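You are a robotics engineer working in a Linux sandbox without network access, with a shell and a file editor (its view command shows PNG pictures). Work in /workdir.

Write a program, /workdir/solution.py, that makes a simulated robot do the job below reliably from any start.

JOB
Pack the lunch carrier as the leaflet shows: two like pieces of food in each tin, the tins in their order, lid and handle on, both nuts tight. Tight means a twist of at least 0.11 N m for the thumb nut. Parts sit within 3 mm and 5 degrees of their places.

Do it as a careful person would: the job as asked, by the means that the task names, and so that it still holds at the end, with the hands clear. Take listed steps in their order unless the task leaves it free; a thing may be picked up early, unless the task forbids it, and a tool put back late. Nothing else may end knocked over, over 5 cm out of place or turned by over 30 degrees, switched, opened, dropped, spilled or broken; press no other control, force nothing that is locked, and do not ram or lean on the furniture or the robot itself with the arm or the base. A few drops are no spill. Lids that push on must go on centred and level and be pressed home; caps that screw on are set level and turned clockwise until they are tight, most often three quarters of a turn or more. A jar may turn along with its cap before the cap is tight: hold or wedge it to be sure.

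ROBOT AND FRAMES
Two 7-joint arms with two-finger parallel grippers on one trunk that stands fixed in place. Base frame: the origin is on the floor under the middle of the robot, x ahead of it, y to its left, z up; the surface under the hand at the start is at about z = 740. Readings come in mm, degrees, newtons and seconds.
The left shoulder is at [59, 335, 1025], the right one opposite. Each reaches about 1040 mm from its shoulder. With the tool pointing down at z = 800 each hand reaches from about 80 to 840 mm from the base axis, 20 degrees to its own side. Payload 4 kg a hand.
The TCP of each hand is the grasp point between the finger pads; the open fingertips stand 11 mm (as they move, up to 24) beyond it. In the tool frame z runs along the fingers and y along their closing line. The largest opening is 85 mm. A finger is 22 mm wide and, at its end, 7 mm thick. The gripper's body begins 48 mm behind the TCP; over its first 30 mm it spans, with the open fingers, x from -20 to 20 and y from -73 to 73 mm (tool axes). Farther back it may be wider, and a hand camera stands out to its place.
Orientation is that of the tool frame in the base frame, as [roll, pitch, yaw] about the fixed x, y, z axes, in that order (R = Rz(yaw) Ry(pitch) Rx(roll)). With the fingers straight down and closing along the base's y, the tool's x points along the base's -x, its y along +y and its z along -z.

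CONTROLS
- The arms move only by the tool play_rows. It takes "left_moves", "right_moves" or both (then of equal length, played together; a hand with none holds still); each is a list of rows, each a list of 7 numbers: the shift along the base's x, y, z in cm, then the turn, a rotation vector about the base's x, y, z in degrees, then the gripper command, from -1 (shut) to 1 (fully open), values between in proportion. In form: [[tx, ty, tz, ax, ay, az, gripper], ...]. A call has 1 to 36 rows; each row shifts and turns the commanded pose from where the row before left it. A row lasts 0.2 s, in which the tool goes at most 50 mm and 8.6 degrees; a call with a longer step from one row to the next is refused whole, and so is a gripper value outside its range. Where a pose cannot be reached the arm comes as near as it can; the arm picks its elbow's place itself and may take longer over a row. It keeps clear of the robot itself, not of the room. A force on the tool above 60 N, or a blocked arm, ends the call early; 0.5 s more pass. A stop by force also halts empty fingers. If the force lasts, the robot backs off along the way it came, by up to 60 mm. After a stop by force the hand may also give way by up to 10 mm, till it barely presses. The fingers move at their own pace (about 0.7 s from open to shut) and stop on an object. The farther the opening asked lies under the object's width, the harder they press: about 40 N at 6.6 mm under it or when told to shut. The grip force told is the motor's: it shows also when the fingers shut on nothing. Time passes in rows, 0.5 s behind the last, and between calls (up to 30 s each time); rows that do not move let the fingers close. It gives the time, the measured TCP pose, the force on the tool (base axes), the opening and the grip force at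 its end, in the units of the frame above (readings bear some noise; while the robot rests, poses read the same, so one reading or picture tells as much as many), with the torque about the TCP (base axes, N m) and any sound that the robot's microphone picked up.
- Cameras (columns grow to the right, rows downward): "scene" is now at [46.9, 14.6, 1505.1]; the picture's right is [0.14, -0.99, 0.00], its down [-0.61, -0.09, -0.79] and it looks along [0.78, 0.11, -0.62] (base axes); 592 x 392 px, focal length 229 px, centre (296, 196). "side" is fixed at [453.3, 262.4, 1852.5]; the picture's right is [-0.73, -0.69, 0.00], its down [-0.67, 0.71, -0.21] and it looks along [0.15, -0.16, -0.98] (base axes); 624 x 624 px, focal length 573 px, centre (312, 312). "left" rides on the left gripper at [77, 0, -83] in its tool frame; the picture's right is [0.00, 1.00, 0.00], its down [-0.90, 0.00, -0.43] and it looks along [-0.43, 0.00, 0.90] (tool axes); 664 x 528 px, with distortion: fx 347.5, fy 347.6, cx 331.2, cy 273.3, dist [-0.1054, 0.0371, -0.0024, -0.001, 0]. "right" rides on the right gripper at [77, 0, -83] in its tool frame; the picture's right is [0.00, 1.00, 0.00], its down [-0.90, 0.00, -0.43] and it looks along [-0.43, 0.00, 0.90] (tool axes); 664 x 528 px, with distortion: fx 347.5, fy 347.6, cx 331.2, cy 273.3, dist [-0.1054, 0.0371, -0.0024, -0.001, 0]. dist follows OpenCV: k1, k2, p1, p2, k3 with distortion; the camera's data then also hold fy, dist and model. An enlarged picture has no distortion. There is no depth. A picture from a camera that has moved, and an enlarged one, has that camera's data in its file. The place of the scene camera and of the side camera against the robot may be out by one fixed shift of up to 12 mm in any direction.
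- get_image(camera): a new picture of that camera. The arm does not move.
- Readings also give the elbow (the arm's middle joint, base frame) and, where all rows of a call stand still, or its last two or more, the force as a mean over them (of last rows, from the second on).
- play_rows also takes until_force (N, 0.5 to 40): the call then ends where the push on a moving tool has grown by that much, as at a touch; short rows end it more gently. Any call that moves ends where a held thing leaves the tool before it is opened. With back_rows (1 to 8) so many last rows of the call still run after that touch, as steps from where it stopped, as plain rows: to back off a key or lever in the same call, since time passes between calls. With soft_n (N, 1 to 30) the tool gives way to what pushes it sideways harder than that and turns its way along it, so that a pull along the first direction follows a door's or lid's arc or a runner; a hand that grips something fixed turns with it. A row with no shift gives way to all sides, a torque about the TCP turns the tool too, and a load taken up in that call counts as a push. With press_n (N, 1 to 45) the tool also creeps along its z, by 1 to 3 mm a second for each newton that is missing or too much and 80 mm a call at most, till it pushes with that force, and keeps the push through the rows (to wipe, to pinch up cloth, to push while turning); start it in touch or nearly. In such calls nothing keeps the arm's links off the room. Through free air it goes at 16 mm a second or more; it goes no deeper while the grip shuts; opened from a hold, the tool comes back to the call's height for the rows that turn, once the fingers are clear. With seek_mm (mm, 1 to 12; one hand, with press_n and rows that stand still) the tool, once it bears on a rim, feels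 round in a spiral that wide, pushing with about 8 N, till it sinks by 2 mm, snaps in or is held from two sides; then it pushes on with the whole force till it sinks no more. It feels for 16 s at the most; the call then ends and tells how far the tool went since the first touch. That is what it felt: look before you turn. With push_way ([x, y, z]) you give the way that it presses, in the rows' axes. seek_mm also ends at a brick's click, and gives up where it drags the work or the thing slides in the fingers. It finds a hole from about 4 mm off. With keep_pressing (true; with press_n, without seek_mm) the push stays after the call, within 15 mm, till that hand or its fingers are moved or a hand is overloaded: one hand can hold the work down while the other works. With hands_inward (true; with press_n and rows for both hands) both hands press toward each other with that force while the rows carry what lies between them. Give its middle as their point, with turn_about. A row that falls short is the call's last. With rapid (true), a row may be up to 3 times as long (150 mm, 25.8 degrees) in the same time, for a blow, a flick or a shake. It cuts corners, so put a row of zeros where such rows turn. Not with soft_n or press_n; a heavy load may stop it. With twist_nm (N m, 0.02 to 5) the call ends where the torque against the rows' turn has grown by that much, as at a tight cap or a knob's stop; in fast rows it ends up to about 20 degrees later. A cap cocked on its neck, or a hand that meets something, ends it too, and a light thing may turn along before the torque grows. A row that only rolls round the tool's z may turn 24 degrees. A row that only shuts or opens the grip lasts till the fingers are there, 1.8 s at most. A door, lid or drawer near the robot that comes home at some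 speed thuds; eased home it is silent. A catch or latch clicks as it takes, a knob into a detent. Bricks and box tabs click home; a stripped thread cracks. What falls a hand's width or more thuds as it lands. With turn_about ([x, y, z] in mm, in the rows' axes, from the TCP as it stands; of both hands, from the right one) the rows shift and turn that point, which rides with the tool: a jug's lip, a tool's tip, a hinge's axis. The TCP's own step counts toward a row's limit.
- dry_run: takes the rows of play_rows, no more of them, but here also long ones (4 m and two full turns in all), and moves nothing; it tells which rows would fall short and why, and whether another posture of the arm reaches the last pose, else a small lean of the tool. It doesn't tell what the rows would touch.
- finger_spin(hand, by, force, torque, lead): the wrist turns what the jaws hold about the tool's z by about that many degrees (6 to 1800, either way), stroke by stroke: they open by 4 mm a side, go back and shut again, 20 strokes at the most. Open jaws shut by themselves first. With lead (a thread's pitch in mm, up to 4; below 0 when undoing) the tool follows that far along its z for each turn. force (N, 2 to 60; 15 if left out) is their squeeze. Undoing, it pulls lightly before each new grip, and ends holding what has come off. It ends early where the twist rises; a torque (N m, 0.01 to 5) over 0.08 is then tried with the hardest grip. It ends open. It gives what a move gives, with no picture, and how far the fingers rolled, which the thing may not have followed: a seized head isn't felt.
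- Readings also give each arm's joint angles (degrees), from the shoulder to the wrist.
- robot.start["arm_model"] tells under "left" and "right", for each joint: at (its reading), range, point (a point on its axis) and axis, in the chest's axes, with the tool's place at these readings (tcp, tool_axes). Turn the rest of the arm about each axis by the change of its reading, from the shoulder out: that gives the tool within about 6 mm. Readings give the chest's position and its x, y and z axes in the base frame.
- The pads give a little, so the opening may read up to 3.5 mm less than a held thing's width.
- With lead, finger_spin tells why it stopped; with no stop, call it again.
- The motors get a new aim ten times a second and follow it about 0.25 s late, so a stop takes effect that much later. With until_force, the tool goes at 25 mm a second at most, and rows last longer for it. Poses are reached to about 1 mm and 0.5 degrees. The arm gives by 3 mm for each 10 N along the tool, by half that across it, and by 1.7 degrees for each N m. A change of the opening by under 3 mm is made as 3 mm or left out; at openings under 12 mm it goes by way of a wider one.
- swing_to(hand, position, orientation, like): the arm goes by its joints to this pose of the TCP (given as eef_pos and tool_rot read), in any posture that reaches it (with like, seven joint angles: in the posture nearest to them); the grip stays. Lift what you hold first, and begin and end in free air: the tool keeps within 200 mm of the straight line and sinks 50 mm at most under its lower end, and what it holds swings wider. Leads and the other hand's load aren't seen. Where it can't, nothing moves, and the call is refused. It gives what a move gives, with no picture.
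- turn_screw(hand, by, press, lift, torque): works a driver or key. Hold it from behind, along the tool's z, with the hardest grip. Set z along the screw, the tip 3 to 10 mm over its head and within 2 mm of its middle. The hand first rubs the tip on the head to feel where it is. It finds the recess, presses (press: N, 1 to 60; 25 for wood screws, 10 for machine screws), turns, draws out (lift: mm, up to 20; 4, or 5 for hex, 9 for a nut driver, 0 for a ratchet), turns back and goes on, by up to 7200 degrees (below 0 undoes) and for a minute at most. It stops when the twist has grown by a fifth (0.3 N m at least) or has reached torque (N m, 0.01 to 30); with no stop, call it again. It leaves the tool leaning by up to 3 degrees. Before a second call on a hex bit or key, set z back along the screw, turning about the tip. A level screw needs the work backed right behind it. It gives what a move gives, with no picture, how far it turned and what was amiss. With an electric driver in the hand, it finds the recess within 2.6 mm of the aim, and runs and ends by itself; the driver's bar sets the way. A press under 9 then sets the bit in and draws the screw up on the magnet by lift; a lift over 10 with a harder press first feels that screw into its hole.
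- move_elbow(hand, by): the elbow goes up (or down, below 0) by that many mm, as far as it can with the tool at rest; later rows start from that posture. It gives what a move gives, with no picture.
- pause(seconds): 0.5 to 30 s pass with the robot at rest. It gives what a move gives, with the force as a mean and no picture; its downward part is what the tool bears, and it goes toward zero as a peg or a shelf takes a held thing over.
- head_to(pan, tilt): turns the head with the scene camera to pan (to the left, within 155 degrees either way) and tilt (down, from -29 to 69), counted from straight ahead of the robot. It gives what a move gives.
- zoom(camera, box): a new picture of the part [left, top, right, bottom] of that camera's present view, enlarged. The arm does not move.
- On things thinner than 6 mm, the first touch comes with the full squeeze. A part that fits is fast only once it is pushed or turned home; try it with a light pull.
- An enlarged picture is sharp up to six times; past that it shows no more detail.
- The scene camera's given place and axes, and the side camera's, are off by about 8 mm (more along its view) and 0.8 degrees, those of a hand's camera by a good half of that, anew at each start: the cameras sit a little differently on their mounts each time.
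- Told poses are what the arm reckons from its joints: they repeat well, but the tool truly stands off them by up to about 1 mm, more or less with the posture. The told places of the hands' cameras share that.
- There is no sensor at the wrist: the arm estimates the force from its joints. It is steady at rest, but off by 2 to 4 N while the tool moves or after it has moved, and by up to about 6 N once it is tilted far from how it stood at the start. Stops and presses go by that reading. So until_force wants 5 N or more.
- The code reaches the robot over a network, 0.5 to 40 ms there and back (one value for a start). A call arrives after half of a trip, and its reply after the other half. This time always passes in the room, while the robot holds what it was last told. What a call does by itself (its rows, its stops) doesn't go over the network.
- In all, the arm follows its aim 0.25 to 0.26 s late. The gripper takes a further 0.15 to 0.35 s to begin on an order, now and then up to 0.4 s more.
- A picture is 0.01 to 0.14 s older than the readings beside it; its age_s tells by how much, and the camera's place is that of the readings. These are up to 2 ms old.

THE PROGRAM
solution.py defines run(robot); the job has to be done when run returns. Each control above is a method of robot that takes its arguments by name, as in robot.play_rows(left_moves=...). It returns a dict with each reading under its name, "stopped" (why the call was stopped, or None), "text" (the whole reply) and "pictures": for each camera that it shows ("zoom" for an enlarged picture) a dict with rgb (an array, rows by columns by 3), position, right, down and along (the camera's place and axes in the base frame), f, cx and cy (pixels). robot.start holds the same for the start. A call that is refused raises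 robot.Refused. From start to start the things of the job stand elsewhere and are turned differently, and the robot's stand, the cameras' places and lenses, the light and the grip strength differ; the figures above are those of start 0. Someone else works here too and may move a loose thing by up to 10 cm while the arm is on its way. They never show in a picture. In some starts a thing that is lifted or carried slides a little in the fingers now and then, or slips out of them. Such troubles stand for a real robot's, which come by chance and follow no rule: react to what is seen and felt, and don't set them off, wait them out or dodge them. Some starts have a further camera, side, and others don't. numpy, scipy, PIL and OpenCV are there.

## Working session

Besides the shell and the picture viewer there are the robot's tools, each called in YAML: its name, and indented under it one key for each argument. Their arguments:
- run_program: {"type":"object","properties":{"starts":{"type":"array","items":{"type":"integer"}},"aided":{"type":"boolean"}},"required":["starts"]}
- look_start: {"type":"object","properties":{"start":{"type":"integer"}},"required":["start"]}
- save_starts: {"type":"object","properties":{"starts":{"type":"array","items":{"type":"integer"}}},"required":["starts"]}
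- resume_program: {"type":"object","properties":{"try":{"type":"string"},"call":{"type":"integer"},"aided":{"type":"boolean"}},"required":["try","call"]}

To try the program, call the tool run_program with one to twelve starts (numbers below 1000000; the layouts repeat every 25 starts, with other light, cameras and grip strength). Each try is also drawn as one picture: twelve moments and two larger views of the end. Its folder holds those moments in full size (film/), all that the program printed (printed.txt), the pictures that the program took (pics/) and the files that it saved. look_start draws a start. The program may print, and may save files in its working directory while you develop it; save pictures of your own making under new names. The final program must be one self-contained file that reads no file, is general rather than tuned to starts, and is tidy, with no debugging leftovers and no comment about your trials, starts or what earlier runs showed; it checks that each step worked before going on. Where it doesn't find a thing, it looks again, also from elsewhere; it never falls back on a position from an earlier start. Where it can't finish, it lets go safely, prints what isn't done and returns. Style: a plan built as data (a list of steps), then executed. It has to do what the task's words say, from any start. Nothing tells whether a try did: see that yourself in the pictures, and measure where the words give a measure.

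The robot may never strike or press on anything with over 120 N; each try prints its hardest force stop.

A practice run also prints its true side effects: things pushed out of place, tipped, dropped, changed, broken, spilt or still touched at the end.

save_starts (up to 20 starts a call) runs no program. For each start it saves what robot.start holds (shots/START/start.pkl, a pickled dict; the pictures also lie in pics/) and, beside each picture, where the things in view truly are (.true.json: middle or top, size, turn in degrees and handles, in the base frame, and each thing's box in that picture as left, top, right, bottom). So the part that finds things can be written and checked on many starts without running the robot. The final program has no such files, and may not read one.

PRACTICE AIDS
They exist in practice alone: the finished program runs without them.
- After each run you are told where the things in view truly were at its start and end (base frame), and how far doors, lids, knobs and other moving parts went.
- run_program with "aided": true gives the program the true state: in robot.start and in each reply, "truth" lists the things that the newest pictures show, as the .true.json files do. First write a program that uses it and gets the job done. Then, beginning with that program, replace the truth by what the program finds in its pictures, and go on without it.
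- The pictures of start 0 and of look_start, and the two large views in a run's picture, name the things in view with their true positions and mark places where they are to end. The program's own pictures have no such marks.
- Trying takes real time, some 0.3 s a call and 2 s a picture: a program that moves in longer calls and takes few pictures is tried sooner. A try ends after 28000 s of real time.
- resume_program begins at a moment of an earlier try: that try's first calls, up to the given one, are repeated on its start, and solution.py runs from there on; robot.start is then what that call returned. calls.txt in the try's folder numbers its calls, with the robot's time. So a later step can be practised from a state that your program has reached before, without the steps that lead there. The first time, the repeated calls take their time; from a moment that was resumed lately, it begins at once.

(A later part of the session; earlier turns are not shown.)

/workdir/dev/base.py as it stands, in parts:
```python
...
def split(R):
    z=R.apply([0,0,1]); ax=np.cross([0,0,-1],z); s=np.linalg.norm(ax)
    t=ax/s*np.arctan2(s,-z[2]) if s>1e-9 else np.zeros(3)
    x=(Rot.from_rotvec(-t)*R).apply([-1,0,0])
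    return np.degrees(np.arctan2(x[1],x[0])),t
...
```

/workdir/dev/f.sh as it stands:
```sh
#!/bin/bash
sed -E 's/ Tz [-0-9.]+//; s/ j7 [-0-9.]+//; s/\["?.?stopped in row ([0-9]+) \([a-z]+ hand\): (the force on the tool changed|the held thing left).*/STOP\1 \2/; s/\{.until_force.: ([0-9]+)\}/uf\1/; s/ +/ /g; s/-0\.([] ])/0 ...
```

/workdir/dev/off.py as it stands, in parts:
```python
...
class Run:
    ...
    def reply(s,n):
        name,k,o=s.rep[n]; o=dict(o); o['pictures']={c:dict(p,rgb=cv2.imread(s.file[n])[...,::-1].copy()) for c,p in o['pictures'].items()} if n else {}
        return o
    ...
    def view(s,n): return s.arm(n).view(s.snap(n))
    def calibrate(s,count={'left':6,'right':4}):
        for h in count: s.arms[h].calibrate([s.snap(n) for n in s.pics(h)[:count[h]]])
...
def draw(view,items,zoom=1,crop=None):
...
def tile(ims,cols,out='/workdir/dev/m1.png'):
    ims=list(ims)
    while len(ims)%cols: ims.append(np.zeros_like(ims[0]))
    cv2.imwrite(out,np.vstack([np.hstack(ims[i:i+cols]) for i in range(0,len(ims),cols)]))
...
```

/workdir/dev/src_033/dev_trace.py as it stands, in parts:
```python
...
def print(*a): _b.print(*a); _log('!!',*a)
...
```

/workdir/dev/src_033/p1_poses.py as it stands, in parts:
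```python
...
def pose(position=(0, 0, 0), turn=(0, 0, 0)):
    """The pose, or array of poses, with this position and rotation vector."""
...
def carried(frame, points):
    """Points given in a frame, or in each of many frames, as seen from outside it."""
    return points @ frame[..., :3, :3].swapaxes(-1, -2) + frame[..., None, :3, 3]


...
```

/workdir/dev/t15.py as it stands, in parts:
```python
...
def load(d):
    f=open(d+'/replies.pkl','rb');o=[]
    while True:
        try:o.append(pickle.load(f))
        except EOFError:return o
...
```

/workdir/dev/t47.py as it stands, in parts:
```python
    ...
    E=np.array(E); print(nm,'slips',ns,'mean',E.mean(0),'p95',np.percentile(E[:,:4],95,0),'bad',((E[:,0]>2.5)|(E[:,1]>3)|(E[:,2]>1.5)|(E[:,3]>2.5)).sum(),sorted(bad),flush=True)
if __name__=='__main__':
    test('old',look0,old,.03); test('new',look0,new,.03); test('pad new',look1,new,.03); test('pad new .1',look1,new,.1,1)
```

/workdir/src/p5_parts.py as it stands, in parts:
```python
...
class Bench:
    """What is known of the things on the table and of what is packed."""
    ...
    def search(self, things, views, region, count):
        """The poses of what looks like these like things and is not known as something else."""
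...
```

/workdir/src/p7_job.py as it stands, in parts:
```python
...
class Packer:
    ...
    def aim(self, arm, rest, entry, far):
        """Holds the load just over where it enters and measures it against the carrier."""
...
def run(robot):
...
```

```bash
cd /workdir && sed -n 192,204p runs/034_start79/log.txt | dev/f.sh 190; echo; sed -n 313,365p runs/034_start77/log.txt | dev/f.sh 190
```

```text
== pack the red tin #144 t233.4 cpu25
 #145 l 234.8 n2 [ 573. 245. 1001.3] [-180. -0.3 -7.4] [-1.5 -1.1 -0.8] g 50.3 0.1 
 #146 l 238.9 n15 [620.8 682.4 999.8] [180. 0.4 25.6] [-1.5 0.3 0.5] g 30.3 0.0 
 follow tin_sh v1 q0.90 [638.5 696.9 740.3] y25.8 t0.0 d[ 0 0.4 -0.5][ 0 0 0.] | err [-0.5 -0.1 0.3] yaw -0.2 ttilt 0
 follow tin_sh v1 q0.90 [710.6 499.1 740.1] y6.1 t0.0 d[-0.2 -1.1 -0.7][0. 0 0.1] | err [-1.4 0.1 0.1] yaw 0.1 ttilt 0
 #148 l 242.0 n12 [663.2 643.6 820.9] [179.9 -0.1 25.9] [-0.9 -1.2 1.1] g 30.3 0.0 
 approach tin_sh v1 q0.93 [638.8 696.8 739.8] y25.8 t0.0 d[ 0.2 -0.3 -0.4][0 0 0] | err [-0.2 -0.2 -0.2] yaw -0.2 ttilt 0
 approach tin_sh v2 q0.91 [638.6 696.8 739.7] y25.8 t0.0 d[-0.1 0.1 -0.2][ 0 0. 0] | err [-0.4 -0.2 -0.3] yaw -0.2 ttilt 0
 #150 l 244.3 n12 [664.5 644.3 803.1] [179.9 -0.1 25.9] [-0.8 -0.5 2.5] g 30.3 0.1 uf7 STOP8 the force on the tool changed
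!! pack the red tin: the fingers met something by the red tin
 #151 l 246.6 n8 [ 635.2 628.1 1029.9] [179.9 -0.1 25.9] [0. 0.1 0.4] g 30.3 0.1 
 #152 l 250.4 n0 [ 429.7 480. 1019.9] [-179.8 0.3 0 ] [ 0.8 0.5 -0.3] g 30.3 0.1 
== pack the red tin #152 t250.4 cpu26

== pack the yellow tin #222 t328.6 cpu28
 #223 l 330.3 n2 [ 623.4 80.4 1000.1] [-178.1 -2.3 -22.3] [0. 1.6 2.1] g 50.1 0.0 
 #224 l 334.8 n18 [ 720.8 315.9 1000.3] [179.8 -0.3 69.4] [ 1.3 -1. 1.1] g 30.0 0.1 
 follow tin_sh v1 q0.91 [771.3 290.7 741.2] y69.6 t0.0 d[-0.1 -0.8 0.2][0 0 0.1] | err [0.3 0.7 1.2] yaw -0.4 ttilt 0
 follow nut_sh v1 q0.94 [535.8 249. 740. ] y165.0 t0.0 d[-0.2 -0.7 0 ][ 0 0 0] | err [-0.2 0 0 ] yaw -37.0 ttilt 0
 follow nut_sh v1 q0.97 [624.7 265.3 740. ] y179.9 t0.0 d[0.1 0.7 0 ][ 0 0 0] | err [-0.3 0.3 0 ] yaw 13.9 ttilt 0
 #226 l 337.6 n11 [716.6 311.3 822. ] [-179.8 0.1 69.4] [0.3 0.2 1.2] g 30.0 0.1 
 approach tin_sh v1 q0.94 [770.9 290.4 740.6] y69.5 t0.0 d[-0.4 0.3 -0.6][ 0 0 -0.1] | err [-0.1 0.4 0.6] yaw -0.5 ttilt 0
 approach tin_sh v2 q0.92 [771.2 290.4 740.3] y69.6 t0.0 d[ 0 -0.3 -0.2][0 0 0.1] | err [0.2 0.4 0.3] yaw -0.4 ttilt 0
 #228 l 340.7 n12 [716.5 311.4 775.6] [-179.8 0.1 69.8] [ 0.2 -0.7 0.7] g 30.0 0.1 uf7 
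 #229 l 342.2 n2 [716.5 311.4 776.6] [-179.9 0.1 69.8] [ 0.1 -0.8 0.8] g 4.5 18.3 
 #230 l 342.9 n1 [716.5 311.4 776.6] [-179.9 0.1 69.8] [ 0 -0.8 0.9] g 4.5 18.3 
 #231 l 343.6 n1 [716.5 311.4 776.6] [-179.9 0.1 69.8] [ 0.1 -0.8 1. ] g 4.5 18.9 
 #232 l 344.3 n1 [716.5 311.4 776.6] [-179.9 0.1 69.8] [ 0.4 -0.7 0.6] g 4.5 18.8 
 #233 l 345.6 n4 [716.2 310.9 801. ] [-179.7 0.1 69.8] [ 0 0.6 -0.3] g 4.5 19.1 
 look tin_sh v1 q0.87 [770.6 291.1 764.7] y70.6 t0.6 d[0.9 0.5 0.2][ 0.2 -0.3 0.9] | err [-0.3 -0.1 1.2] yaw 0.6 ttilt 1
 look tin_sh v1 q0.87 [770.7 291.1 764.7] y70.6 t0.6 d[1. 0.4 0.2][ 0.2 -0.3 -1. ] | err [-0.2 -0.1 1.2] yaw 0.6 ttilt 1
 #235 l 353.2 n34 [526.7 143.2 940.6] [ 179.6 0.4 -113.4] [ 0.3 -0.5 -0.2] g 4.5 18.4 
 look tin_sh v1 q0.86 [473. 166.5 904.9] y-112.6 t0.3 d[ 0.9 0.4 0 ][ 0.3 -0.3 1. ] | err [ 0.1 -0.5 1.4] yaw 0.4 ttilt 0
 look tin_sh v1 q0.86 [473. 166.5 904.9] y-112.6 t0.3 d[ 1. 0.3 0 ][ 0.2 -0.3 -1. ] | err [ 0.1 -0.5 1.4] yaw 0.4 ttilt 0
 follow shape v1 q0.77 [608.5 92.6 739.7] y67.3 t0.0 d[ 0.2 -0.2 -0.9][ 0 0 -0.2] | err [ 0.5 1.6 -0.3] yaw 0.3 ttilt 0
 #237 l 355.8 n9 [661.9 69.3 901.1] [ 179.7 0.3 -113.3] [ 0.5 -0.7 -0.1] g 4.5 19.1 
 look tin_sh v1 q0.91 [608.2 92.4 865.4] y-112.5 t0.2 d[1. 0.5 0.1][ 0.3 -0.3 1. ] | err [ 0.3 -0.6 1.4] yaw 0.5 ttilt 0
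 look tin_sh v1 q0.91 [608.1 92.5 865.3] y-112.5 t0.3 d[1. 0.3 1.9][ 0.2 -0.4 1.1] | err [ 0.2 -0.5 1.3] yaw 0.5 ttilt 0
 aim shape v2 q0.71 [608.2 92.5 739.9] y67.1 t0.0 d[-0.2 0.2 0.3][ 0 0 -0.2] | err [ 0.2 1.5 -0.1] yaw 0.1 ttilt 0
 aim rods_s v2 q0.68 [609.1 90.7 739.9] y68.7 t0.0 d[ 0.2 0 0 ][0. 0 0.1] | err [ 1.1 -0.3 -0.1] yaw 1.7 ttilt 0
 #239 l 357.0 n2 [662.8 69. 898.2] [ 179.8 0.4 -112.3] [ 0.3 -0.5 0.8] g 4.5 18.5 
 #240 l 359.2 n7 [662.8 68. 887.2] [ 179.6 0.3 -112.3] [-1.6 -2.1 1.4] g 4.5 18.4 uf6 STOP7 the force on the tool changed
 look tin_sh v1 q0.45 [608.4 91. 851. ] y-112.1 t0.8 d[ 0.4 -0.1 -0.5][ 0.2 -1. 0.4] | err [0.7 0.2 0 ] yaw -0.1 ttilt 5
 look tin_sh v1 q0.81 [607.6 89. 851.6] y-111.3 t5.3 d[ 0 -0.1 0.1][-0.3 0.6 -0.8] | err [ 0.5 -0.5 0.5] yaw 0.7 ttilt 5
 look tin_sh v1 q0.88 [608. 89.3 852.5] y-111.5 t4.7 d[-0.3 0.3 0.9][-0.2 0.6 -0.2] | err [ 0.9 -0.4 1.4] yaw 0.5 ttilt 5
 look tin_sh v1 q0.88 [608. 89.2 852.5] y-111.5 t4.7 d[-0.3 0.3 0.9][-0.2 0.6 -0.2] | err [ 0.9 -0.4 1.4] yaw 0.5 ttilt 5
 #243 l 362.0 n10 [527.7 143.9 939.5] [-179.3 5.2 -111.8] [1.4 1.1 1.8] g 4.5 18.2 
 look tin_sh v1 q0.89 [474.5 167. 903.3] y-111.0 t0.4 d[-0.1 0.4 0.5][ 0.1 0.4 -0.1] | err [0.4 0 1.3] yaw 0.0 ttilt 1
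 look tin_sh v1 q0.89 [474.5 167. 903.3] y-111.0 t0.4 d[-0.1 0.4 0.5][ 0.1 0.4 -0.1] | err [0.4 0 1.3] yaw 0.0 ttilt 1
 follow shape v1 q0.76 [608.5 92.9 740.2] y67.4 t0.0 d[ 0.3 -0.1 0.3][ 0 0 0.2] | err [0.5 1.9 0.2] yaw -0.6 ttilt 0
 #245 l 364.8 n9 [661.4 67.7 902.1] [-179.6 5.1 -113.3] [0.6 0.6 0.4] g 4.5 18.6 
 look tin_sh v1 q0.89 [608.6 92.1 866.2] y-112.4 t0.1 d[-0.1 0.4 0.5][ 0.1 0.4 0 ] | err [-0.4 0.1 1.7] yaw 0.6 ttilt 0
 look tin_sh v1 q0.89 [608.6 92.1 866.2] y-112.4 t0.1 d[-0.1 0.4 0.5][ 0.1 0.4 0 ] | err [-0.4 0.1 1.7] yaw 0.6 ttilt 0
 aim shape v2 q0.70 [608.3 92.8 740.5] y67.4 t0.0 d[-0.2 0.1 0.2][ 0 0 0] | err [0.3 1.8 0.5] yaw -0.6 ttilt 0
 aim rods_s v2 q0.68 [606.8 92.9 740.5] y66.0 t0.0 d[-0.4 -0.1 0 ][0. 0 0.1] | err [-1.2 1.9 0.5] yaw -2.0 ttilt 0
 #247 l 366.0 n2 [659.2 66.7 898. ] [-179.8 4.7 -114.8] [-0.3 0.9 -1.1] g 4.5 18.8 
 #248 l 368.1 n7 [658.9 66.7 889.4] [-179.9 4.7 -115.1] [-0.2 0 0.7] g 4.8 18.6 uf6 STOP7 the force on the tool changed
 look tin_sh v1 q0.46 [606.2 93.2 853.3] y-113.9 t1.4 d[-0.4 -0.2 0 ][-0.2 -0.5 0.3] | err [-0.5 0.6 -0.7] yaw 0.1 ttilt 4
 look tin_sh v1 q0.68 [606.4 93.6 853.4] y-117.4 t0.8 d[-0.9 -0.3 0.1][0.3 0 0.8] | err [-0.4 0.9 -0.6] yaw -3.4 ttilt 4
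 #250 l 370.2 n6 [659.4 67.1 869.6] [-180. 5.3 -114.9] [ 0.7 -0.5 2. ] g 5.1 19.6 uf8 STOP6 the force on the tool changed
 look tin_sh v1 q0.11 [606.8 94.3 833.2] y-117.2 t1.3 d[ 0 -0.2 -0.5][1.5 0.1 0 ] | err [-0.6 2.5 -3.8] yaw -3.2 ttilt 17
 look tin_sh v1 q0.80 [604.5 88.6 836.8] y-116.5 t15.0 d[-0.1 0.1 0.7][0 0.2 0.8] | err [-0.3 1.3 -0.9] yaw -2.5 ttilt 17
 look tin_sh v1 q0.84 [604.5 88.3 837. ] y-116.1 t15.1 d[0.4 0.2 0.1][ 0.1 -0.1 0.5] | err [-0.3 1. -0.6] yaw -2.1 ttilt 17
 look tin_sh v1 q0.83 [604.4 88.3 837.1] y-116.1 t15.1 d[0.4 0.1 0.1][0 -0.2 0.4] | err [-0.3 1. -0.6] yaw -2.1 ttilt 17
 #253 l 377.4 n32 [659. 74.6 936.5] [-179.7 20.5 66.5] [ 0.8 -0.8 -0.3] g 5.1 19.1 
 look tin_sh v1 q0.84 [710.5 46.8 903.7] y66.8 t1.5 d[0.2 0.4 0.2][-0.5 -1.6 1.9] | err [-0.9 -1.7 4.2] yaw -1.2 ttilt 2
 look tin_sh v1 q0.73 [710.7 46.8 903.3] y65.3 t0.5 d[ 0.3 0.2 -0.3][ 0.3 -0.3 0.4] | err [-0.2 -1.3 3.8] yaw -2.7 ttilt 2
```

```bash
cd /workdir && sed -n 229,234p runs/034_start76/log.txt | dev/f.sh 190; sed -n 204,209p runs/034_start79/log.txt | dev/f.sh 190; sed -n 366,450p runs/034_start77/log.txt | grep -v "look tin" | dev/f.sh 170; sed -n 30,70p dev/off.py
```

```text
== pack the red tin #170 t272.2 cpu25
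 #171 l 275.5 n12 [679.7 653.6 999.6] [-179.9 -8.2 18.9] [-0.6 0.2 0.8] g 30.0 0.0 
 follow tin_sh v1 q-0.03 [693. 652.7 740.1] y24.3 t0.0 d[0 0.9 0 ][0 0 -0.5] | err [-71. -13.3 0.1] yaw 6.3 ttilt 0
 follow tin_sh v1 q0.92 [748. 432.5 740.9] y72.8 t0.0 d[ 0.4 -0.4 0.7][0 0 0.] | err [ 1. -1.5 0.9] yaw 0.8 ttilt 0
 #173 l 278.1 n7 [ 719.4 649.5 1000.2] [179.8 -16. 18.6] [1.2 1.3 0.3] g 30.0 0.1 
 follow tin_sh v1 q0.91 [764. 664.5 740.3] y18.6 t0.0 d[ 0.1 -0.4 0.1][0 0 0] | err [0 -1.5 0.3] yaw 0.6 ttilt 0
== pack the red tin #152 t250.4 cpu26
 #153 l 253.9 n12 [ 620.7 681.6 1000.2] [180. -0.2 25.5] [-0.3 1.2 0.2] g 30.3 0.0 
 follow tin_sh v1 q0.03 [629.9 695.4 739.6] y23.8 t0.0 d[-1. 1. 0][0 0 -0.5] | err [-100.1 28.4 -0.4] yaw -3.2 ttilt 0
 follow tin_sh v1 q0.90 [710.6 498.7 739.6] y6.0 t0.0 d[0 -0.4 -0.6][ 0 0 0] | err [-1.4 -0.3 -0.4] yaw 0.0 ttilt 0
 #155 l 256.8 n8 [ 687.1 644.9 1000.7] [179.7 -16. 27.1] [ 1.5 0.8 -0.7] g 30.3 0.0 
 follow tin_sh v1 q0.89 [729.4 667.1 739.8] y26.9 t0.0 d[0 0.1 0.2][0 0 0] | err [-0.6 0.1 -0.2] yaw -0.1 ttilt 0
 follow shape v1 q0.74 [608.2 92.3 740.4] y67.6 t0.0 d[ 0 0 -0.1][ 0 0 0.2] | err [0.2 1.3 0.4] yaw 0.6 ttilt 0
 #255 l 379.7 n8 [557.2 120.3 899.4] [-179.5 21.7 67.7] [-1.1 1.6 -0.3] g 5.1 19.5 
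 aim shape v2 q0.70 [608.2 92.2 740.4] y67.7 t0.0 d[-0.1 0 0 ][ 0 0 0.] | err [0.2 1.2 0.4] yaw 0.7 ttilt 0
 aim rods_s v2 q0.59 [607.8 91.3 740.4] y67.7 t0.0 d[ 0.4 0 0 ][0. 0 0.1] | err [-0.2 0.3 0.4] yaw 0.7 ttilt 0
 #257 l 380.9 n2 [554.9 118. 895.6] [180. 20.7 68.8] [-0.8 0.7 0.2] g 5.1 18.9 
 #258 l 382.9 n8 [554.6 117.9 888.5] [179.4 20.3 68.6] [-1.8 1.1 3.5] g 5.1 18.9 uf6 STOP7 the force on the tool changed
 #260 l 384.7 n6 [554.7 117. 898.1] [-180. 20.8 68.9] [-0.7 1. 1. ] g 5.1 19.5 
 aim shape v2 q0.71 [608.2 92.1 740.4] y67.7 t0.0 d[-0.6 -0.1 0 ][ 0 0 -0.1] | err [0.2 1.1 0.4] yaw 0.7 ttilt 0
 aim rods_s v2 q0.69 [608.4 91.6 740.4] y67.5 t0.0 d[-0.4 -0.4 0 ][ 0 0 -0.2] | err [0.4 0.6 0.4] yaw 0.5 ttilt 0
 #262 l 385.8 n2 [555.5 116.3 894.7] [-179.8 20.8 68.4] [-1.2 0.9 0.3] g 5.1 19.1 
 #263 l 387.7 n7 [555.1 117. 884.4] [179. 20.4 68.1] [-1.7 2.1 5.1] g 5.7 19.2 uf6 
 #265 l 389.8 n6 [556.4 117.7 863.5] [178.8 20.9 67.7] [2.4 1.2 2.9] g 5.7 19.9 uf8 STOP6 the force on the tool changed
 #267 l 391.8 n7 [551.1 108.7 897.2] [-178.6 27.1 79.2] [-1.2 1.2 -0.3] g 5.7 19.5 
 aim shape v2 q0.64 [607.5 91.7 739.6] y67.6 t0.0 d[-0.2 0.8 -0.8][ 0 0 0.1] | err [ 0.5 -0.3 -0.4] yaw -3.4 ttilt 0
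 aim rods_s v2 q0.59 [609.2 91.8 739.6] y67.1 t0.0 d[ 0.7 0 0 ][ 0 0. -0.5] | err [ 2.2 -0.2 -0.4] yaw -3.9 ttilt 0
 #269 l 393.1 n3 [558.3 117.7 894.3] [-179.1 26.9 70.1] [-2. -0.9 1.1] g 5.7 19.9 
 #270 l 394.6 n7 [557.8 117.1 890.4] [-179.6 27.4 69.9] [-2.7 0 2.4] g 5.7 20.0 uf6 STOP5 the force on the tool changed
 #272 l 396.4 n6 [558.2 119.5 896.8] [-179. 27.6 69.4] [-0.3 -0.7 0.3] g 5.7 20.0 
 aim shape v2 q0.60 [608.4 92.4 740.5] y67.6 t0.0 d[ 0.2 -0.5 0.9][ 0 0 0.5] | err [1.4 0.4 0.5] yaw -3.4 ttilt 0
 aim rods_s v2 q0.58 [607.4 91.2 740.5] y68.0 t0.0 d[ 0 0.4 0 ][0 0 0.4] | err [ 0.4 -0.8 0.5] yaw -3.0 ttilt 0
 #274 l 397.6 n2 [553.9 117.9 895.3] [-178.8 27.6 70. ] [ 0.2 -0.7 0.8] g 5.7 19.7 
 #275 l 399.8 n8 [555. 117.8 886.6] [-179.7 27.3 69.4] [ 0.3 1.2 -0.2] g 5.7 18.9 uf6 STOP8 the force on the tool changed
 #277 l 401.4 n6 [555.6 117.2 873.1] [-179.9 27.4 69.2] [-1.7 -0.1 1.4] g 5.7 20.2 uf8 STOP5 the force on the tool changed
!! pack the yellow tin: the yellow tin does not go in
 #279 l 402.6 n3 [555.2 118.2 936.6] [-179.4 27.8 69.6] [-0.3 0.7 1.1] g 5.7 20.2 
== pack the yellow tin #280 t402.6 cpu33
 #282 l 405.0 n8 [660.8 102.4 937.1] [-179.2 33.4 69.2] [-0.1 1.8 -0.1] g 5.7 20.0 
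 follow shape v1 q0.73 [605.4 93.6 740.1] y70.3 t0.0 d[-0.1 -0.2 -0.4][ 0 0 0.9] | err [-0.6 1.6 0.1] yaw 0.3 ttilt 0
 #284 l 407.4 n8 [551.8 117.3 897.6] [-179.3 32.6 72.3] [-1.2 0.7 -0.5] g 5.7 19.7 
 aim shape v2 q0.71 [605.4 93.5 740.2] y70.4 t0.0 d[-0.1 -0.1 0 ][ 0 0 0.1] | err [-0.6 1.5 0.2] yaw 0.4 ttilt 0
 aim rods_s v2 q0.62 [604.8 91.5 740.2] y70.4 t0.0 d[-0.5 -0.1 0 ][ 0 0 0.] | err [-1.2 -0.5 0.2] yaw 0.4 ttilt 0
 #286 l 408.5 n2 [551.9 114.8 895. ] [-179.5 33. 72.2] [-0.9 0.5 -0.8] g 5.7 20.1 
 #287 l 410.1 n8 [551.7 114.8 890.3] [-179.8 32.9 72. ] [-1. 1.1 1.3] g 6.0 20.3 uf6 STOP5 the force on the tool changed
 #290 l 412.7 n9 [656.4 114.3 937. ] [-178.6 32.8 73. ] [-2.6 0.3 -0.2] g 5.7 20.3 
 follow shape v1 q0.71 [605.6 93.5 740.2] y70.3 t0.0 d[ 0.6 -0.1 0.1][ 0 0 -0.1] | err [-0.4 1.5 0.2] yaw 0.3 ttilt 0
 #292 l 415.0 n8 [552.5 116.7 897.7] [-179.1 33. 72.9] [-1.4 0.8 -1. ] g 5.7 20.4 
 aim shape v2 q0.69 [605.6 93.3 740.3] y70.4 t0.0 d[-0.1 0 0 ][ 0 0 0.1] | err [-0.4 1.3 0.3] yaw 0.4 ttilt 0
 aim rods_s v2 q0.65 [605. 91.2 740.3] y70.3 t0.0 d[-0.7 -0.2 0 ][ 0 0 -0.1] | err [-1. -0.8 0.3] yaw 0.3 ttilt 0
 #294 l 416.2 n2 [551.3 114.1 895.4] [-179.4 32.7 72.2] [-1. 1.5 -0.9] g 5.7 20.1 
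 #295 l 417.8 n8 [551.7 114.6 890.4] [-179.5 32.7 72.1] [-2.5 1.9 0.9] g 6.0 19.3 uf6 STOP6 the force on the tool changed
 #298 l 420.4 n9 [656.8 113.2 937. ] [-178.9 32.7 72.4] [-0.6 1.4 -0.2] g 5.7 19.6 
 follow shape v1 q0.71 [605.5 93.3 740.2] y70.3 t0.0 d[ 0.7 0.3 -0.1][ 0 0 0.] | err [-0.5 1.3 0.2] yaw 0.3 ttilt 0
 #300 l 422.7 n8 [552.3 115.9 897.4] [-179. 32.6 72.5] [-0.8 -0.7 1. ] g 5.7 19.5 
        for f in glob.glob(f'/workdir/shots/{s.start%25}/pics/*.true.json'):
            for t in json.load(open(f))['things']: out[t['name'],tuple(t['centre'])]=t
        return list(out.values())
def draw(view,items,zoom=1,crop=None):
    im=view.rgb[...,::-1].copy(); im[view.clear==0]=im[view.clear==0]*0.7+(50,0,0)
    im=cv2.resize(im,None,fx=zoom,fy=zoom,interpolation=cv2.INTER_CUBIC)
    for shape,T,*c in items:
        e=shape(view.eye(T)); uv=view.project(carried(T,e[:,:3]))
        for a in uv[view.shows(uv)]: cv2.circle(im,tuple(np.round(((a+.5)*zoom-.5)*8).astype(int)),8,c[0] if c else (0,255,0),-1,cv2.LINE_AA,3)
    if crop is not None:
        u,v=((view.project(np.array(crop[0],float))+.5)*zoom).astype(int); w=crop[1]; im=cv2.copyMakeBorder(im,w,w,w,w,cv2.BORDER_CONSTANT)[v:v+2*w,u:u+2*w]
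    return im
def tile(ims,cols,out='/workdir/dev/m1.png'):
    ims=list(ims)
    while len(ims)%cols: ims.append(np.zeros_like(ims[0]))
    cv2.imwrite(out,np.vstack([np.hstack(ims[i:i+cols]) for i in range(0,len(ims),cols)]))
def show(T): return f'{place_of(T)} yaw {yaw_of(T):.1f} tilt {tilt_of(T):.1f}'
```

```bash
cd /workdir && export OMP_NUM_THREADS=1 && cat > dev/t50.py <<'EOF'
from off import *
R=Run('034_start77'); R.calibrate()
b=Bench(); b.carrier.frame=pose((608.2,92.5,739.9),(0,0,67.1))
for i,t in enumerate(b.parts[:2]): b.seats[t]=pose((0,0,7+40*i))
ims=[]
for n in (236,238):
    v=R.view(n); T=R.rep[n][2]['truth']
    print([(t['name'],t['centre'],t['yaw']) for t in T if 'frame' in t['name'] or 'tin' in t['name']])
    ims.append(draw(v,[(b.rods_shape,b.carrier.frame),(b.rods_shape,pose((609.1,90.7,739.9),(0,0,68.7)),(0,0,255))],1))
tile(ims,2)
ims=[]
for n in (236,238):
    v=R.view(n)
    for s in (1,-1):
        p=carried(b.carrier.frame,np.array([[75*s,0,130]]))[0]
        ims.append(draw(v,[],4,(p,160)))
        ims.append(draw(v,[(b.rods_shape,b.carrier.frame),(b.rods_shape,pose((609.1,90.7,739.9),(0,0,68.7)),(0,0,255))],4,(p,160)))
tile(ims,4,'/workdir/dev/m2.png')
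EOF
cd dev && python3 t50.py
```

```text
[('carrier frame', [608.0, 91.0, 813.0], -113.0), ('green tin', [607.0, 91.0, 767.0], -113.0), ('red tin', [608.0, 92.0, 807.0], 67.0), ('yellow tin', [473.0, 167.0, 924.0], 67.0)]
[('carrier frame', [608.0, 91.0, 813.0], -113.0), ('green tin', [607.0, 91.0, 767.0], -113.0), ('red tin', [608.0, 92.0, 807.0], 67.0), ('yellow tin', [608.0, 93.0, 884.0], 67.0)]
```

View /workdir/dev/m1.png

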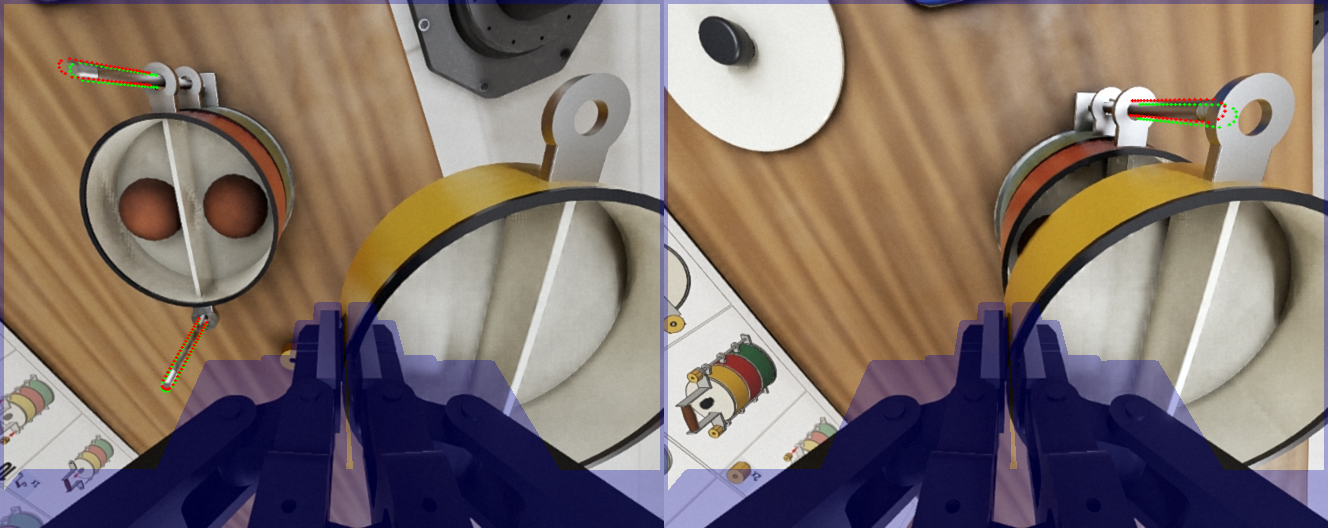

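View /workdir/dev/m2.png

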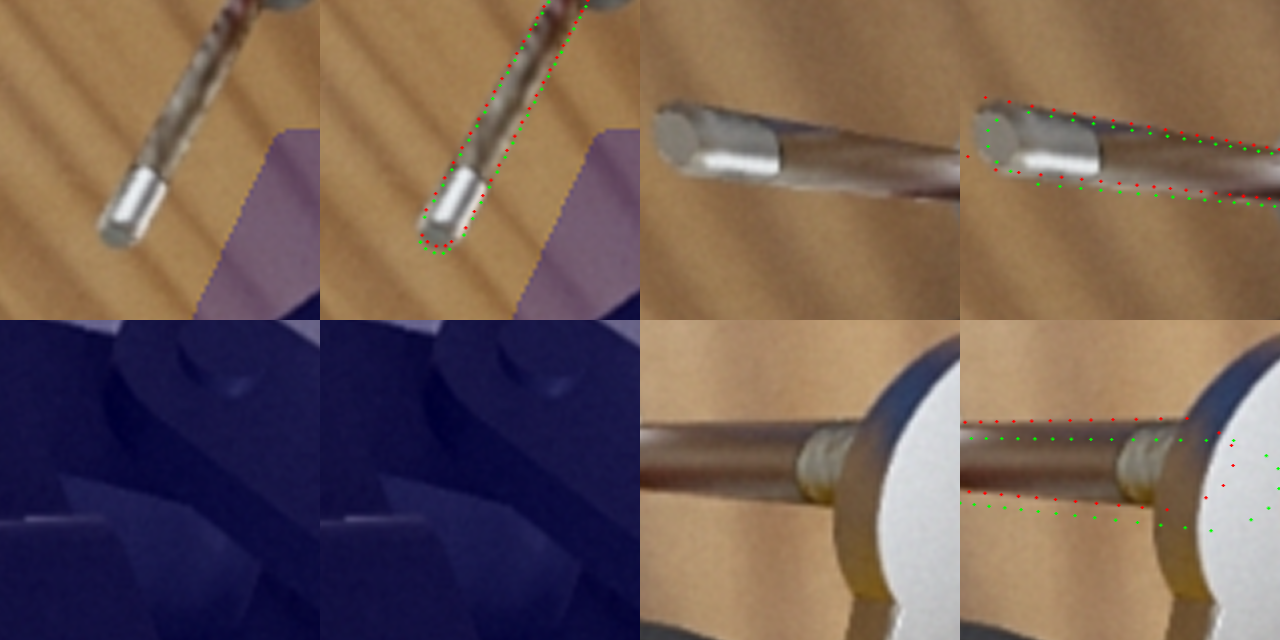

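```bash
cd /workdir && for d in runs/033_* runs/034_*; do echo ${d#runs/} $(awk '/^== /{if(name) printf "%s%s ", name, (n>1?"*" n:""); name=""; n=0; if($0~/tin|handle|lid|nut #/ && $0~/pack/) name=substr($4,1,1)} /aim (rods_s|near_r)/{n++} END{}' $d/log.txt); done; grep -h "aim rods_s" runs/033_*/log.txt runs/034_*/log.txt | sed -E 's/.*err \[ *([-0-9.]+) +([-0-9.]+) +[-0-9.]+ *\] yaw ([-0-9.]+).*/\1 \2 \3/' | python3 -c "
import sys,numpy as np
a=np.array([l.split() for l in sys.stdin if len(l.split())==3],float); print(len(a),a.mean(0),a.std(0),np.percentile(np.abs(a),[50,90,97],axis=0))"; grep -h -B1 "aim rods_s" runs/033_*/log.txt runs/034_*/log.txt | grep "aim \(shape\|frame\)" | sed -E 's/.*err \[ *([-0-9.]+) +([-0-9.]+) +[-0-9.]+ *\] yaw ([-0-9.]+).*/\1 \2 \3/' | python3 -c "
import sys,numpy as np
a=np.array([l.split() for l in sys.stdin if len(l.split())==3],float); print(len(a),a.mean(0),a.std(0),np.percentile(np.abs(a),[50,90,97],axis=0))"
```

```text
033_start62 g r y*2 l h*2 h*5 n*6 n n n n n n n n
033_start63 g r r y l h n n
033_start64 g r y l h n*2 n
033_start65 g r y l h n n
033_start66 g r y l h n n
033_start67 g r y y
033_start68 g g r y l l h n n n n n*6 n n n
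033_start69 g*3 r y l h h h*4 h h h h n n
033_start70 g r y y l h n n
033_start71 g r y l h n*2 n n
033_start72 g r y l h n n n n n n n n n
033_start73 g g g r y l h n n n n n n n n n
034_start74 g*2 r y l h n n
034_start75 g r y l h n n
034_start76 g r r y l h n n*2
034_start77 g r y*6 y*6 l h n n
034_start78 g r y l h n n*4
034_start79 g r r y l h n n
034_start80 g r y l h n*2 n
034_start81 g r y l h n*4 n
034_start82 g r y l h n n n n n n
034_start83 g r y l h n n
034_start84 g r y l h n*2 n
034_start85 g r y l h n n
121 [-0.0892562   0.04049587 -0.01487603] [0.68860881 0.69324706 0.75904041] [[0.4  0.5  0.4 ]
 [1.1  1.2  1.  ]
 [1.68 1.44 2.12]]
121 [-0.18016529  0.12892562 -0.08842975] [0.72186854 0.94601714 0.64233434] [[0.4  0.6  0.3 ]
 [1.2  1.6  0.8 ]
 [1.78 2.3  1.18]]
```

```bash
cd /workdir && export OMP_NUM_THREADS=1 && cat > dev/replay.py <<'EOF'
"""replay.py RUN...: reruns the present source on recorded replies, keeping what aim() saw"""
from off import *
class End(Exception): pass
class Fake:
    class Refused(Exception): pass
    def __init__(s,R): s.R=R; s.n=0; s.start=R.reply(0); s.truth=None
    def __getattr__(s,name):
        def f(**k):
            s.n+=1
            if s.n not in s.R.rep:
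                if s.n>max(s.R.rep): raise End('end')
                raise s.Refused('recorded')
            if s.R.rep[s.n][0]!=name: raise End(f'diverged at {s.n}')
            o=s.R.reply(s.n) if s.R.rep[s.n][2]['pictures'] else s.R.rep[s.n][2]
            if o.get('truth'): s.truth=o['truth']
            return o
        return f
if __name__=='__main__':
  _settle=settle
  for d in sys.argv[1:]:
    R=Run(d); F=Fake(R); cases=[]
    def settle(shape,views,guess,spread):
        out=_settle(shape,views,guess,spread); fr=sys._getframe(1)
        if fr.f_code.co_name=='aim':
            L=fr.f_locals; b=L['bench']
            cases.append(dict(run=d,n=F.n,kind=L['kind'].name,rest=L['rest'],guess=guess,out=out,truth=F.truth,load=L['arm'].load.frame,
                seats=[(b.parts.index(t),s) for t,s in b.seats.items()],views=[(v.picture,v.camera,v.tool,v.clear) for v in views]))
        return out
    try: run(F)
    except End as e: print(d,e)
    pickle.dump(cases,open(f'/tmp/aim_{d}.pkl','wb')); print(d,len(cases),F.n,flush=True)
EOF
cd dev && (timeout 570 python3 replay.py $(ls ../runs | grep ^034_ | head -7) 2>&1 | tail -30)
```

```text
The lunch carrier is packed.
034_start74 0 1005
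The lunch carrier is packed.
034_start75 0 868
pack the red tin: the fingers did not close on the red tin
The lunch carrier is packed.
034_start76 0 999
pack the yellow tin: the yellow tin does not go in
The lunch carrier is packed.
034_start77 0 988
The lunch carrier is packed.
034_start78 0 1020
pack the red tin: the fingers met something by the red tin
The lunch carrier is packed.
034_start79 0 935
The lunch carrier is packed.
034_start80 0 885
```

```bash
cd /workdir && for s in 78 81; do echo "--- $s"; awk '/^== pack the nut/{p=1} /^== run/{p=0} p' runs/034_start$s/log.txt | grep "^==\|aim near\|uf\|until_force" | dev/f.sh 150 | head -34; done
```

```text
--- 78
== pack the nut #350 t505.8 cpu38
 #356 l 519.4 n12 [589.5 370.4 767.9] [179.9 -21.9 0 ] [-0.3 1.8 0.4] g 41.4 0.1 uf7 
 aim near_r v2 q0.70 [598.8 204.8 740.2] y78.8 t0.0 d[ 0.1 -1.1 0 ][ 0 0. 0] | err [-0.2 0.8 0.2] yaw -0.2 ttilt 0
 #368 l 535.9 n11 [607.8 284.3 915.4] [179.9 -21.9 -86.1] [-1.3 1.8 1.7] g 24.7 25.6 uf7 STOP10 the force on the tool changed
 #372 l 540.1 n12 [612.7 283.7 909.8] [-180. -22.2 -86.5] [0.2 0.9 1. ] g 24.7 25.4 uf9 STOP9 the force on the tool changed
== pack the nut #581 t783.6 cpu44
 #587 l 794.5 n12 [709.4 312.4 768.1] [179.8 -21.9 -30.2] [-1.1 1.7 0.4] g 42.6 0.0 uf7 
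 aim near_r v2 q0.66 [598. 208.2 739.8] y78.3 t0.0 d[-0.5 -0.2 0 ][ 0 0 0.] | err [0 1.2 -0.2] yaw 0.3 ttilt 0
 #599 l 810.8 n11 [583.5 126.7 915. ] [-179.8 -21.4 48.2] [ 0.4 0.3 -0.8] g 23.2 19.4 uf7 STOP10 the force on the tool changed
 #603 l 814.5 n13 [579.2 131.3 915. ] [-179.7 -21.9 47.8] [0.1 0.1 0.6] g 23.2 19.9 uf9 STOP6 the force on the tool changed
 aim near_r v2 q0.49 [598.4 207.7 739.3] y78.3 t0.0 d[ 0.4 0.5 0 ][0 0 0] | err [ 0.4 0.7 -0.7] yaw 0.3 ttilt 0
 #611 l 822.9 n11 [581.4 126.9 915. ] [180. -21.5 33.3] [-1.4 1. 1.1] g 23.2 20.0 uf7 STOP10 the force on the tool changed
 #615 l 826.5 n12 [579.2 132.2 915.1] [180. -21.5 32.8] [-0.6 0.6 0.7] g 23.2 19.8 uf9 STOP6 the force on the tool changed
 aim near_r v2 q0.38 [598.4 207.8 739.2] y78.3 t0.0 d[ 0.4 0.6 0 ][0 0 0] | err [ 0.4 0.8 -0.8] yaw 0.3 ttilt 0
 #623 l 834.5 n11 [582.9 128.1 915.1] [179.9 -21.6 33.4] [-0.5 0.6 1.6] g 23.2 19.9 uf7 STOP10 the force on the tool changed
 #627 l 838.0 n12 [579.6 132.1 914.9] [-179.9 -22.2 32.7] [-0.6 0.6 1.1] g 23.2 20.1 uf9 STOP6 the force on the tool changed
 aim near_r v2 q0.44 [597.9 207.2 739. ] y78.2 t0.0 d[ 0.9 -0.7 0 ][0. 0 0.] | err [-0.1 0.2 -1. ] yaw 0.2 ttilt 0
 #632 l 843.7 n11 [580.1 125.7 915.1] [179.5 -21.8 32.9] [-0.4 1.6 0.1] g 23.2 19.5 uf7 STOP11 the force on the tool changed
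 #636 l 848.0 n13 [577.3 130.3 909.4] [180. -22.1 33.2] [-0.6 1.3 -0.1] g 23.2 19.5 uf9 STOP10 the force on the tool changed
--- 81
== pack the nut #350 t507.7 cpu40
 #356 l 520.7 n12 [589.7 354.6 768. ] [-179.9 -22. 0.1] [ 0.5 0.1 -1.7] g 42.5 0.0 uf7 
 aim near_r v2 q0.49 [597.5 187.5 740.5] y78.6 t0.0 d[0.9 0.1 0 ][0 0 0.] | err [ 0.5 -1.5 0.5] yaw -0.4 ttilt 0
 #368 l 537.7 n11 [606.7 267. 914.9] [-179.8 -22.1 -86.9] [ 0.3 0.7 -1.8] g 23.2 24.7 uf7 STOP11 the force on the tool changed
 #372 l 541.5 n12 [611.9 266.9 913.7] [-179.8 -22.1 -86.9] [-0.3 -0.3 -3.1] g 23.2 24.7 uf9 STOP6 the force on the tool changed
 aim near_r v2 q0.61 [598.4 188.3 740.3] y78.7 t0.0 d[0.3 1. 0 ][0 0 0.] | err [ 1.4 -0.7 0.3] yaw -0.3 ttilt 0
 #380 l 549.7 n11 [607.4 267.3 914.7] [179.8 -22.2 -86.5] [-1.2 0.5 1.9] g 23.2 24.3 uf7 STOP10 the force on the tool changed
 #384 l 553.5 n12 [612.5 267.3 913.8] [179.8 -22.2 -86.6] [-1.8 0.6 0.2] g 23.2 24.5 uf9 STOP7 the force on the tool changed
 aim near_r v2 q0.60 [598.2 188.2 740.6] y78.6 t0.0 d[0.2 1. 0 ][0 0 0.] | err [ 1.2 -0.8 0.6] yaw -0.4 ttilt 0
 #392 l 561.7 n11 [607.8 265.9 914.6] [179.9 -22.3 -86.4] [-1.3 0.4 -0.7] g 23.2 24.8 uf7 STOP10 the force on the tool changed
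 #396 l 565.4 n12 [612.8 265.9 914.5] [179.9 -22.3 -86.9] [-1.1 0.7 -0.5] g 23.2 24.4 uf9 STOP6 the force on the tool changed
 aim near_r v2 q0.60 [598.2 188.2 740.7] y78.6 t0.0 d[0.1 1.1 0 ][0 0 0.] | err [ 1.2 -0.8 0.7] yaw -0.4 ttilt 0
 #401 l 571.1 n11 [606.9 268.6 914.5] [-179.6 -22.4 -86.7] [-0.3 0.9 -0.3] g 23.2 24.4 uf7 STOP10 the force on the tool changed
 #405 l 575.0 n12 [611.6 268.1 908.7] [179.6 -22.6 -86.6] [-1.5 0.9 0.6] g 23.2 24.8 uf9 STOP7 the force on the tool changed
== pack the nut #612 t831.8 cpu47
 #618 l 842.7 n12 [694.6 326.4 768.6] [180. -22.1 -15. ] [ 0.5 -1.5 -0.5] g 42.5 0.1 uf7 
 aim near_r v2 q0.66 [598. 188.6 740.5] y77.8 t0.0 d[-0.1 0 0 ][0 0 0] | err [ 1. -0.4 0.5] yaw -0.2 ttilt 0
 #630 l 858.8 n11 [581.5 106.9 914.5] [180. -22.2 47.8] [-0.6 -0.7 0.3] g 24.8 39.3 uf7 STOP11 the force on the tool changed
 #634 l 862.9 n12 [577.6 111. 908.9] [180. -22.2 47.8] [-1.1 1.5 -0.8] g 24.5 39.7 uf9 STOP8 the force on the tool changed
```

```bash
cd /workdir && export OMP_NUM_THREADS=1 && python3 - <<'EOF'
s=open('dev/replay.py').read()
s=s.replace("    try: run(F)","    import off; off.settle=settle\n    try: run(F)").replace("  _settle=settle\n","  import off; _settle=off.settle\n")
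open('dev/replay.py','w').write(s)
EOF
cd dev && (nohup python3 replay.py $(ls ../runs | grep ^034_) > /tmp/replay.log 2>&1 &) ; sleep 560; grep "^034" /tmp/replay.log
```

```text
034_start74 14 1005
034_start75 13 868
034_start76 14 999
034_start77 24 988
034_start78 16 1020
034_start79 13 935
034_start80 14 885
034_start81 16 960
```

```bash
cd /workdir && export OMP_NUM_THREADS=1 && cat > dev/t51.py <<'EOF'
# nut-vs-rod estimation error in tool axes before each insertion
import re,glob,numpy as np
num=r'\[([^\]]*)\]'
V=lambda s:np.array(re.findall(r'-?\d+\.?\d*',s),float)
rows=[]
for f in sorted(glob.glob('/workdir/runs/034_*/log.txt')):
    L=open(f).read().split('\n'); rod=None
    for i,l in enumerate(L):
        if 'aim near_r' in l:
            p=V(re.findall(num,l)[0]); yaw=float(re.search(r' y(-?[\d.]+)',l).group(1)); e=V(re.search('err '+num,l).group(1)); ey=float(re.search(r'yaw (-?[\d.]+)',l).group(1)); rod=(p,yaw,e,ey); pre=[x for x in L[i-4:i] if 'look nut' in x][0]
        if rod and "'until_force': 7" in l: lvl=V(re.findall(num,l)[0])[2]
        if rod and "'until_force': 9" in l:
            t=V(re.findall(num,l)[0]); ty=np.radians(V(re.findall(num,l)[1])[2])
            nut=[x for x in L[i-4:i] if 'look nut' in x][0]; en=V(re.search('err '+num,nut).group(1)); e0=V(re.search('err '+num,pre).group(1))
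            p,yaw,e,ey=rod; u=np.array([np.cos(np.radians(yaw)),np.sin(np.radians(yaw))]); s=np.sign((t-p)[:2]@u)
            er=e[:2]+s*75*np.radians(ey)*np.array([-u[1],u[0]])
            R=np.array([[np.cos(ty),np.sin(ty)],[-np.sin(ty),np.cos(ty)]])
            rows.append([*R@er,e[2],*R@e0[:2],e0[2],*R@en[:2],en[2],*R@(er-e0[:2]),*R@(er-en[:2]),lvl-t[2]]); print(f[-10:-8],np.round(rows[-1],1)); rod=None
a=np.array(rows); np.set_printoptions(precision=2,suppress=True,linewidth=200); print(a.mean(0)); print(a.std(0))
EOF
python3 -c "
import numpy as np; np.set_printoptions(precision=1,suppress=True,linewidth=200); exec(open('dev/t51.py').read())"; grep -c "^034" /tmp/replay.log
```

```text
74 [-0.  -1.6 -0.   0.9 -0.2  0.7  0.2 -0.5 -0.9 -1.  -1.4 -0.3 -1.1  5.9]
74 [ 0.2  0.8 -1.  -1.1 -0.   0.5 -1.   0.7 -0.4  1.3  0.8  1.2  0.1  5.4]
75 [-0.4 -1.   0.  -0.   0.3  0.  -0.5 -0.  -0.6 -0.4 -1.3  0.1 -0.9  5.5]
75 [ 0.7  0.1 -1.  -1.2 -0.   0.7 -0.5  0.2 -1.7  1.9  0.1  1.1 -0.2  5.9]
76 [-0.4 -0.9  0.3 -0.3  0.2  0.4  0.2  0.5  0.8 -0.1 -1.1 -0.6 -1.4  5.6]
76 [ 0.1 -0.1 -0.8  0.1  0.1  0.  -1.3 -0.4 -1.9 -0.  -0.2  1.3  0.3  2.1]
76 [ 0.4 -0.2 -1.  -0.4 -0.2 -1.6 -0.4  0.1 -1.4  0.8 -0.   0.8 -0.3  5.6]
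77 [-1.2  0.9 -0.5 -0.3  0.2  1.  -0.5  0.4 -0.8 -0.9  0.7 -0.7  0.5  5.7]
77 [ 1.4 -1.   0.4 -0.4 -0.2  0.8 -0.   0.1  0.8  1.8 -0.8  1.4 -1.2  6.4]
78 [-0.7  0.1  0.2 -0.2  0.3  0.7 -0.2 -0.1 -0.8 -0.6 -0.2 -0.5  0.2  5.6]
78 [ 1.1  0.5 -0.2  0.6  0.4 -0.  -0.6 -0.4 -1.3  0.5  0.1  1.7  0.9  0. ]
78 [ 1.   0.1 -0.7 -0.4  0.5 -1.1 -0.5 -0.2 -1.1  1.4 -0.4  1.5  0.3 -0.1]
78 [ 1.   0.2 -0.8 -0.9  0.1 -0.7 -0.7  0.3 -1.5  1.9  0.1  1.8 -0.2  0.2]
78 [ 0.2  0.  -1.  -0.5 -0.  -0.7 -1.3 -0.2 -1.8  0.7  0.1  1.5  0.2  5.7]
79 [-0.4  0.2 -0.6 -0.2  0.2  1.  -0.5  0.5 -0.1 -0.2  0.   0.2 -0.2  5.5]
79 [-0.1 -1.3 -0.3 -0.8 -0.1  0.9 -1.   0.3 -1.2  0.7 -1.2  0.8 -1.5  5.8]
80 [ 1.3 -0.4  0.4  0.1 -0.   0.8 -0.6 -0.1 -0.3  1.2 -0.4  2.  -0.3  0.9]
80 [ 0.9 -0.9  0.8  0.4  0.1 -0.5  0.1  0.1  0.4  0.6 -1.   0.8 -1.   5.8]
80 [-0.5 -0.4 -0.3 -0.7 -0.2  0.5 -0.7 -0.2 -0.7  0.2 -0.2  0.2 -0.2  5.8]
81 [ 1.7  0.9  0.5  0.1 -0.1  0.1  0.   0.1 -0.4  1.6  1.   1.7  0.8  1.2]
81 [ 0.9  1.7  0.3 -0.3  0.2  0.5 -0.7 -0.3 -0.6  1.2  1.5  1.6  2.   0.9]
81 [ 1.   1.7  0.6  0.2 -0.5  0.6 -0.  -0.1 -0.5  0.8  2.2  1.   1.8  0.1]
81 [ 1.   1.7  0.7 -0.5  0.4  1.  -0.5  0.3 -0.4  1.5  1.2  1.5  1.3  5.8]
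81 [ 0.2 -0.8  0.5  0.1 -0.4 -0.1 -0.5 -0.  -0.5  0.2 -0.4  0.7 -0.7  5.6]
82 [ 0.9  0.3  0.8 -0.5  0.1  0.1 -0.6 -0.2 -0.2  1.4  0.1  1.5  0.5  5.7]
82 [-1.2 -0.6 -0.5 -0.8 -0.   0.2 -0.5 -0.  -0.6 -0.4 -0.6 -0.6 -0.6  5.4]
83 [ 0.5  0.1  0.4 -0.2 -0.4 -0.   0.4 -0.6  0.8  0.7  0.5  0.1  0.7  5.9]
83 [-0.2 -0.6  0.  -0.1  0.8  0.7 -0.3  0.5 -0.7 -0.2 -1.4  0.1 -1.1  5.8]
84 [ 0.6  0.7 -0.3 -0.7  0.7 -0.   0.1  1.2 -0.9  1.3  0.1  0.5 -0.5  0.6]
84 [ 0.5  0.5 -0.3 -0.9  0.9 -1.3 -0.7  0.7 -1.2  1.3 -0.4  1.2 -0.2  5.6]
84 [-0.2  0.4 -1.   0.3  1.1  0.5  0.1  0.3 -1.3 -0.5 -0.7 -0.4  0.1  5.5]
85 [-1.1  0.7 -0.4  0.2 -0.7  0.6 -0.4 -0.7 -1.2 -1.2  1.4 -0.7  1.4  6.3]
85 [-0.1  0.6 -1.   0.1  0.2 -0.1 -0.4  0.7 -1.5 -0.2  0.4  0.4 -0.2  5.6]
[ 0.27  0.08 -0.18 -0.25  0.11  0.19 -0.42  0.09 -0.72  0.52 -0.04  0.69 -0.02  4.34]
[0.75 0.81 0.59 0.47 0.39 0.66 0.41 0.41 0.7  0.88 0.85 0.82 0.87 2.29]
9
```

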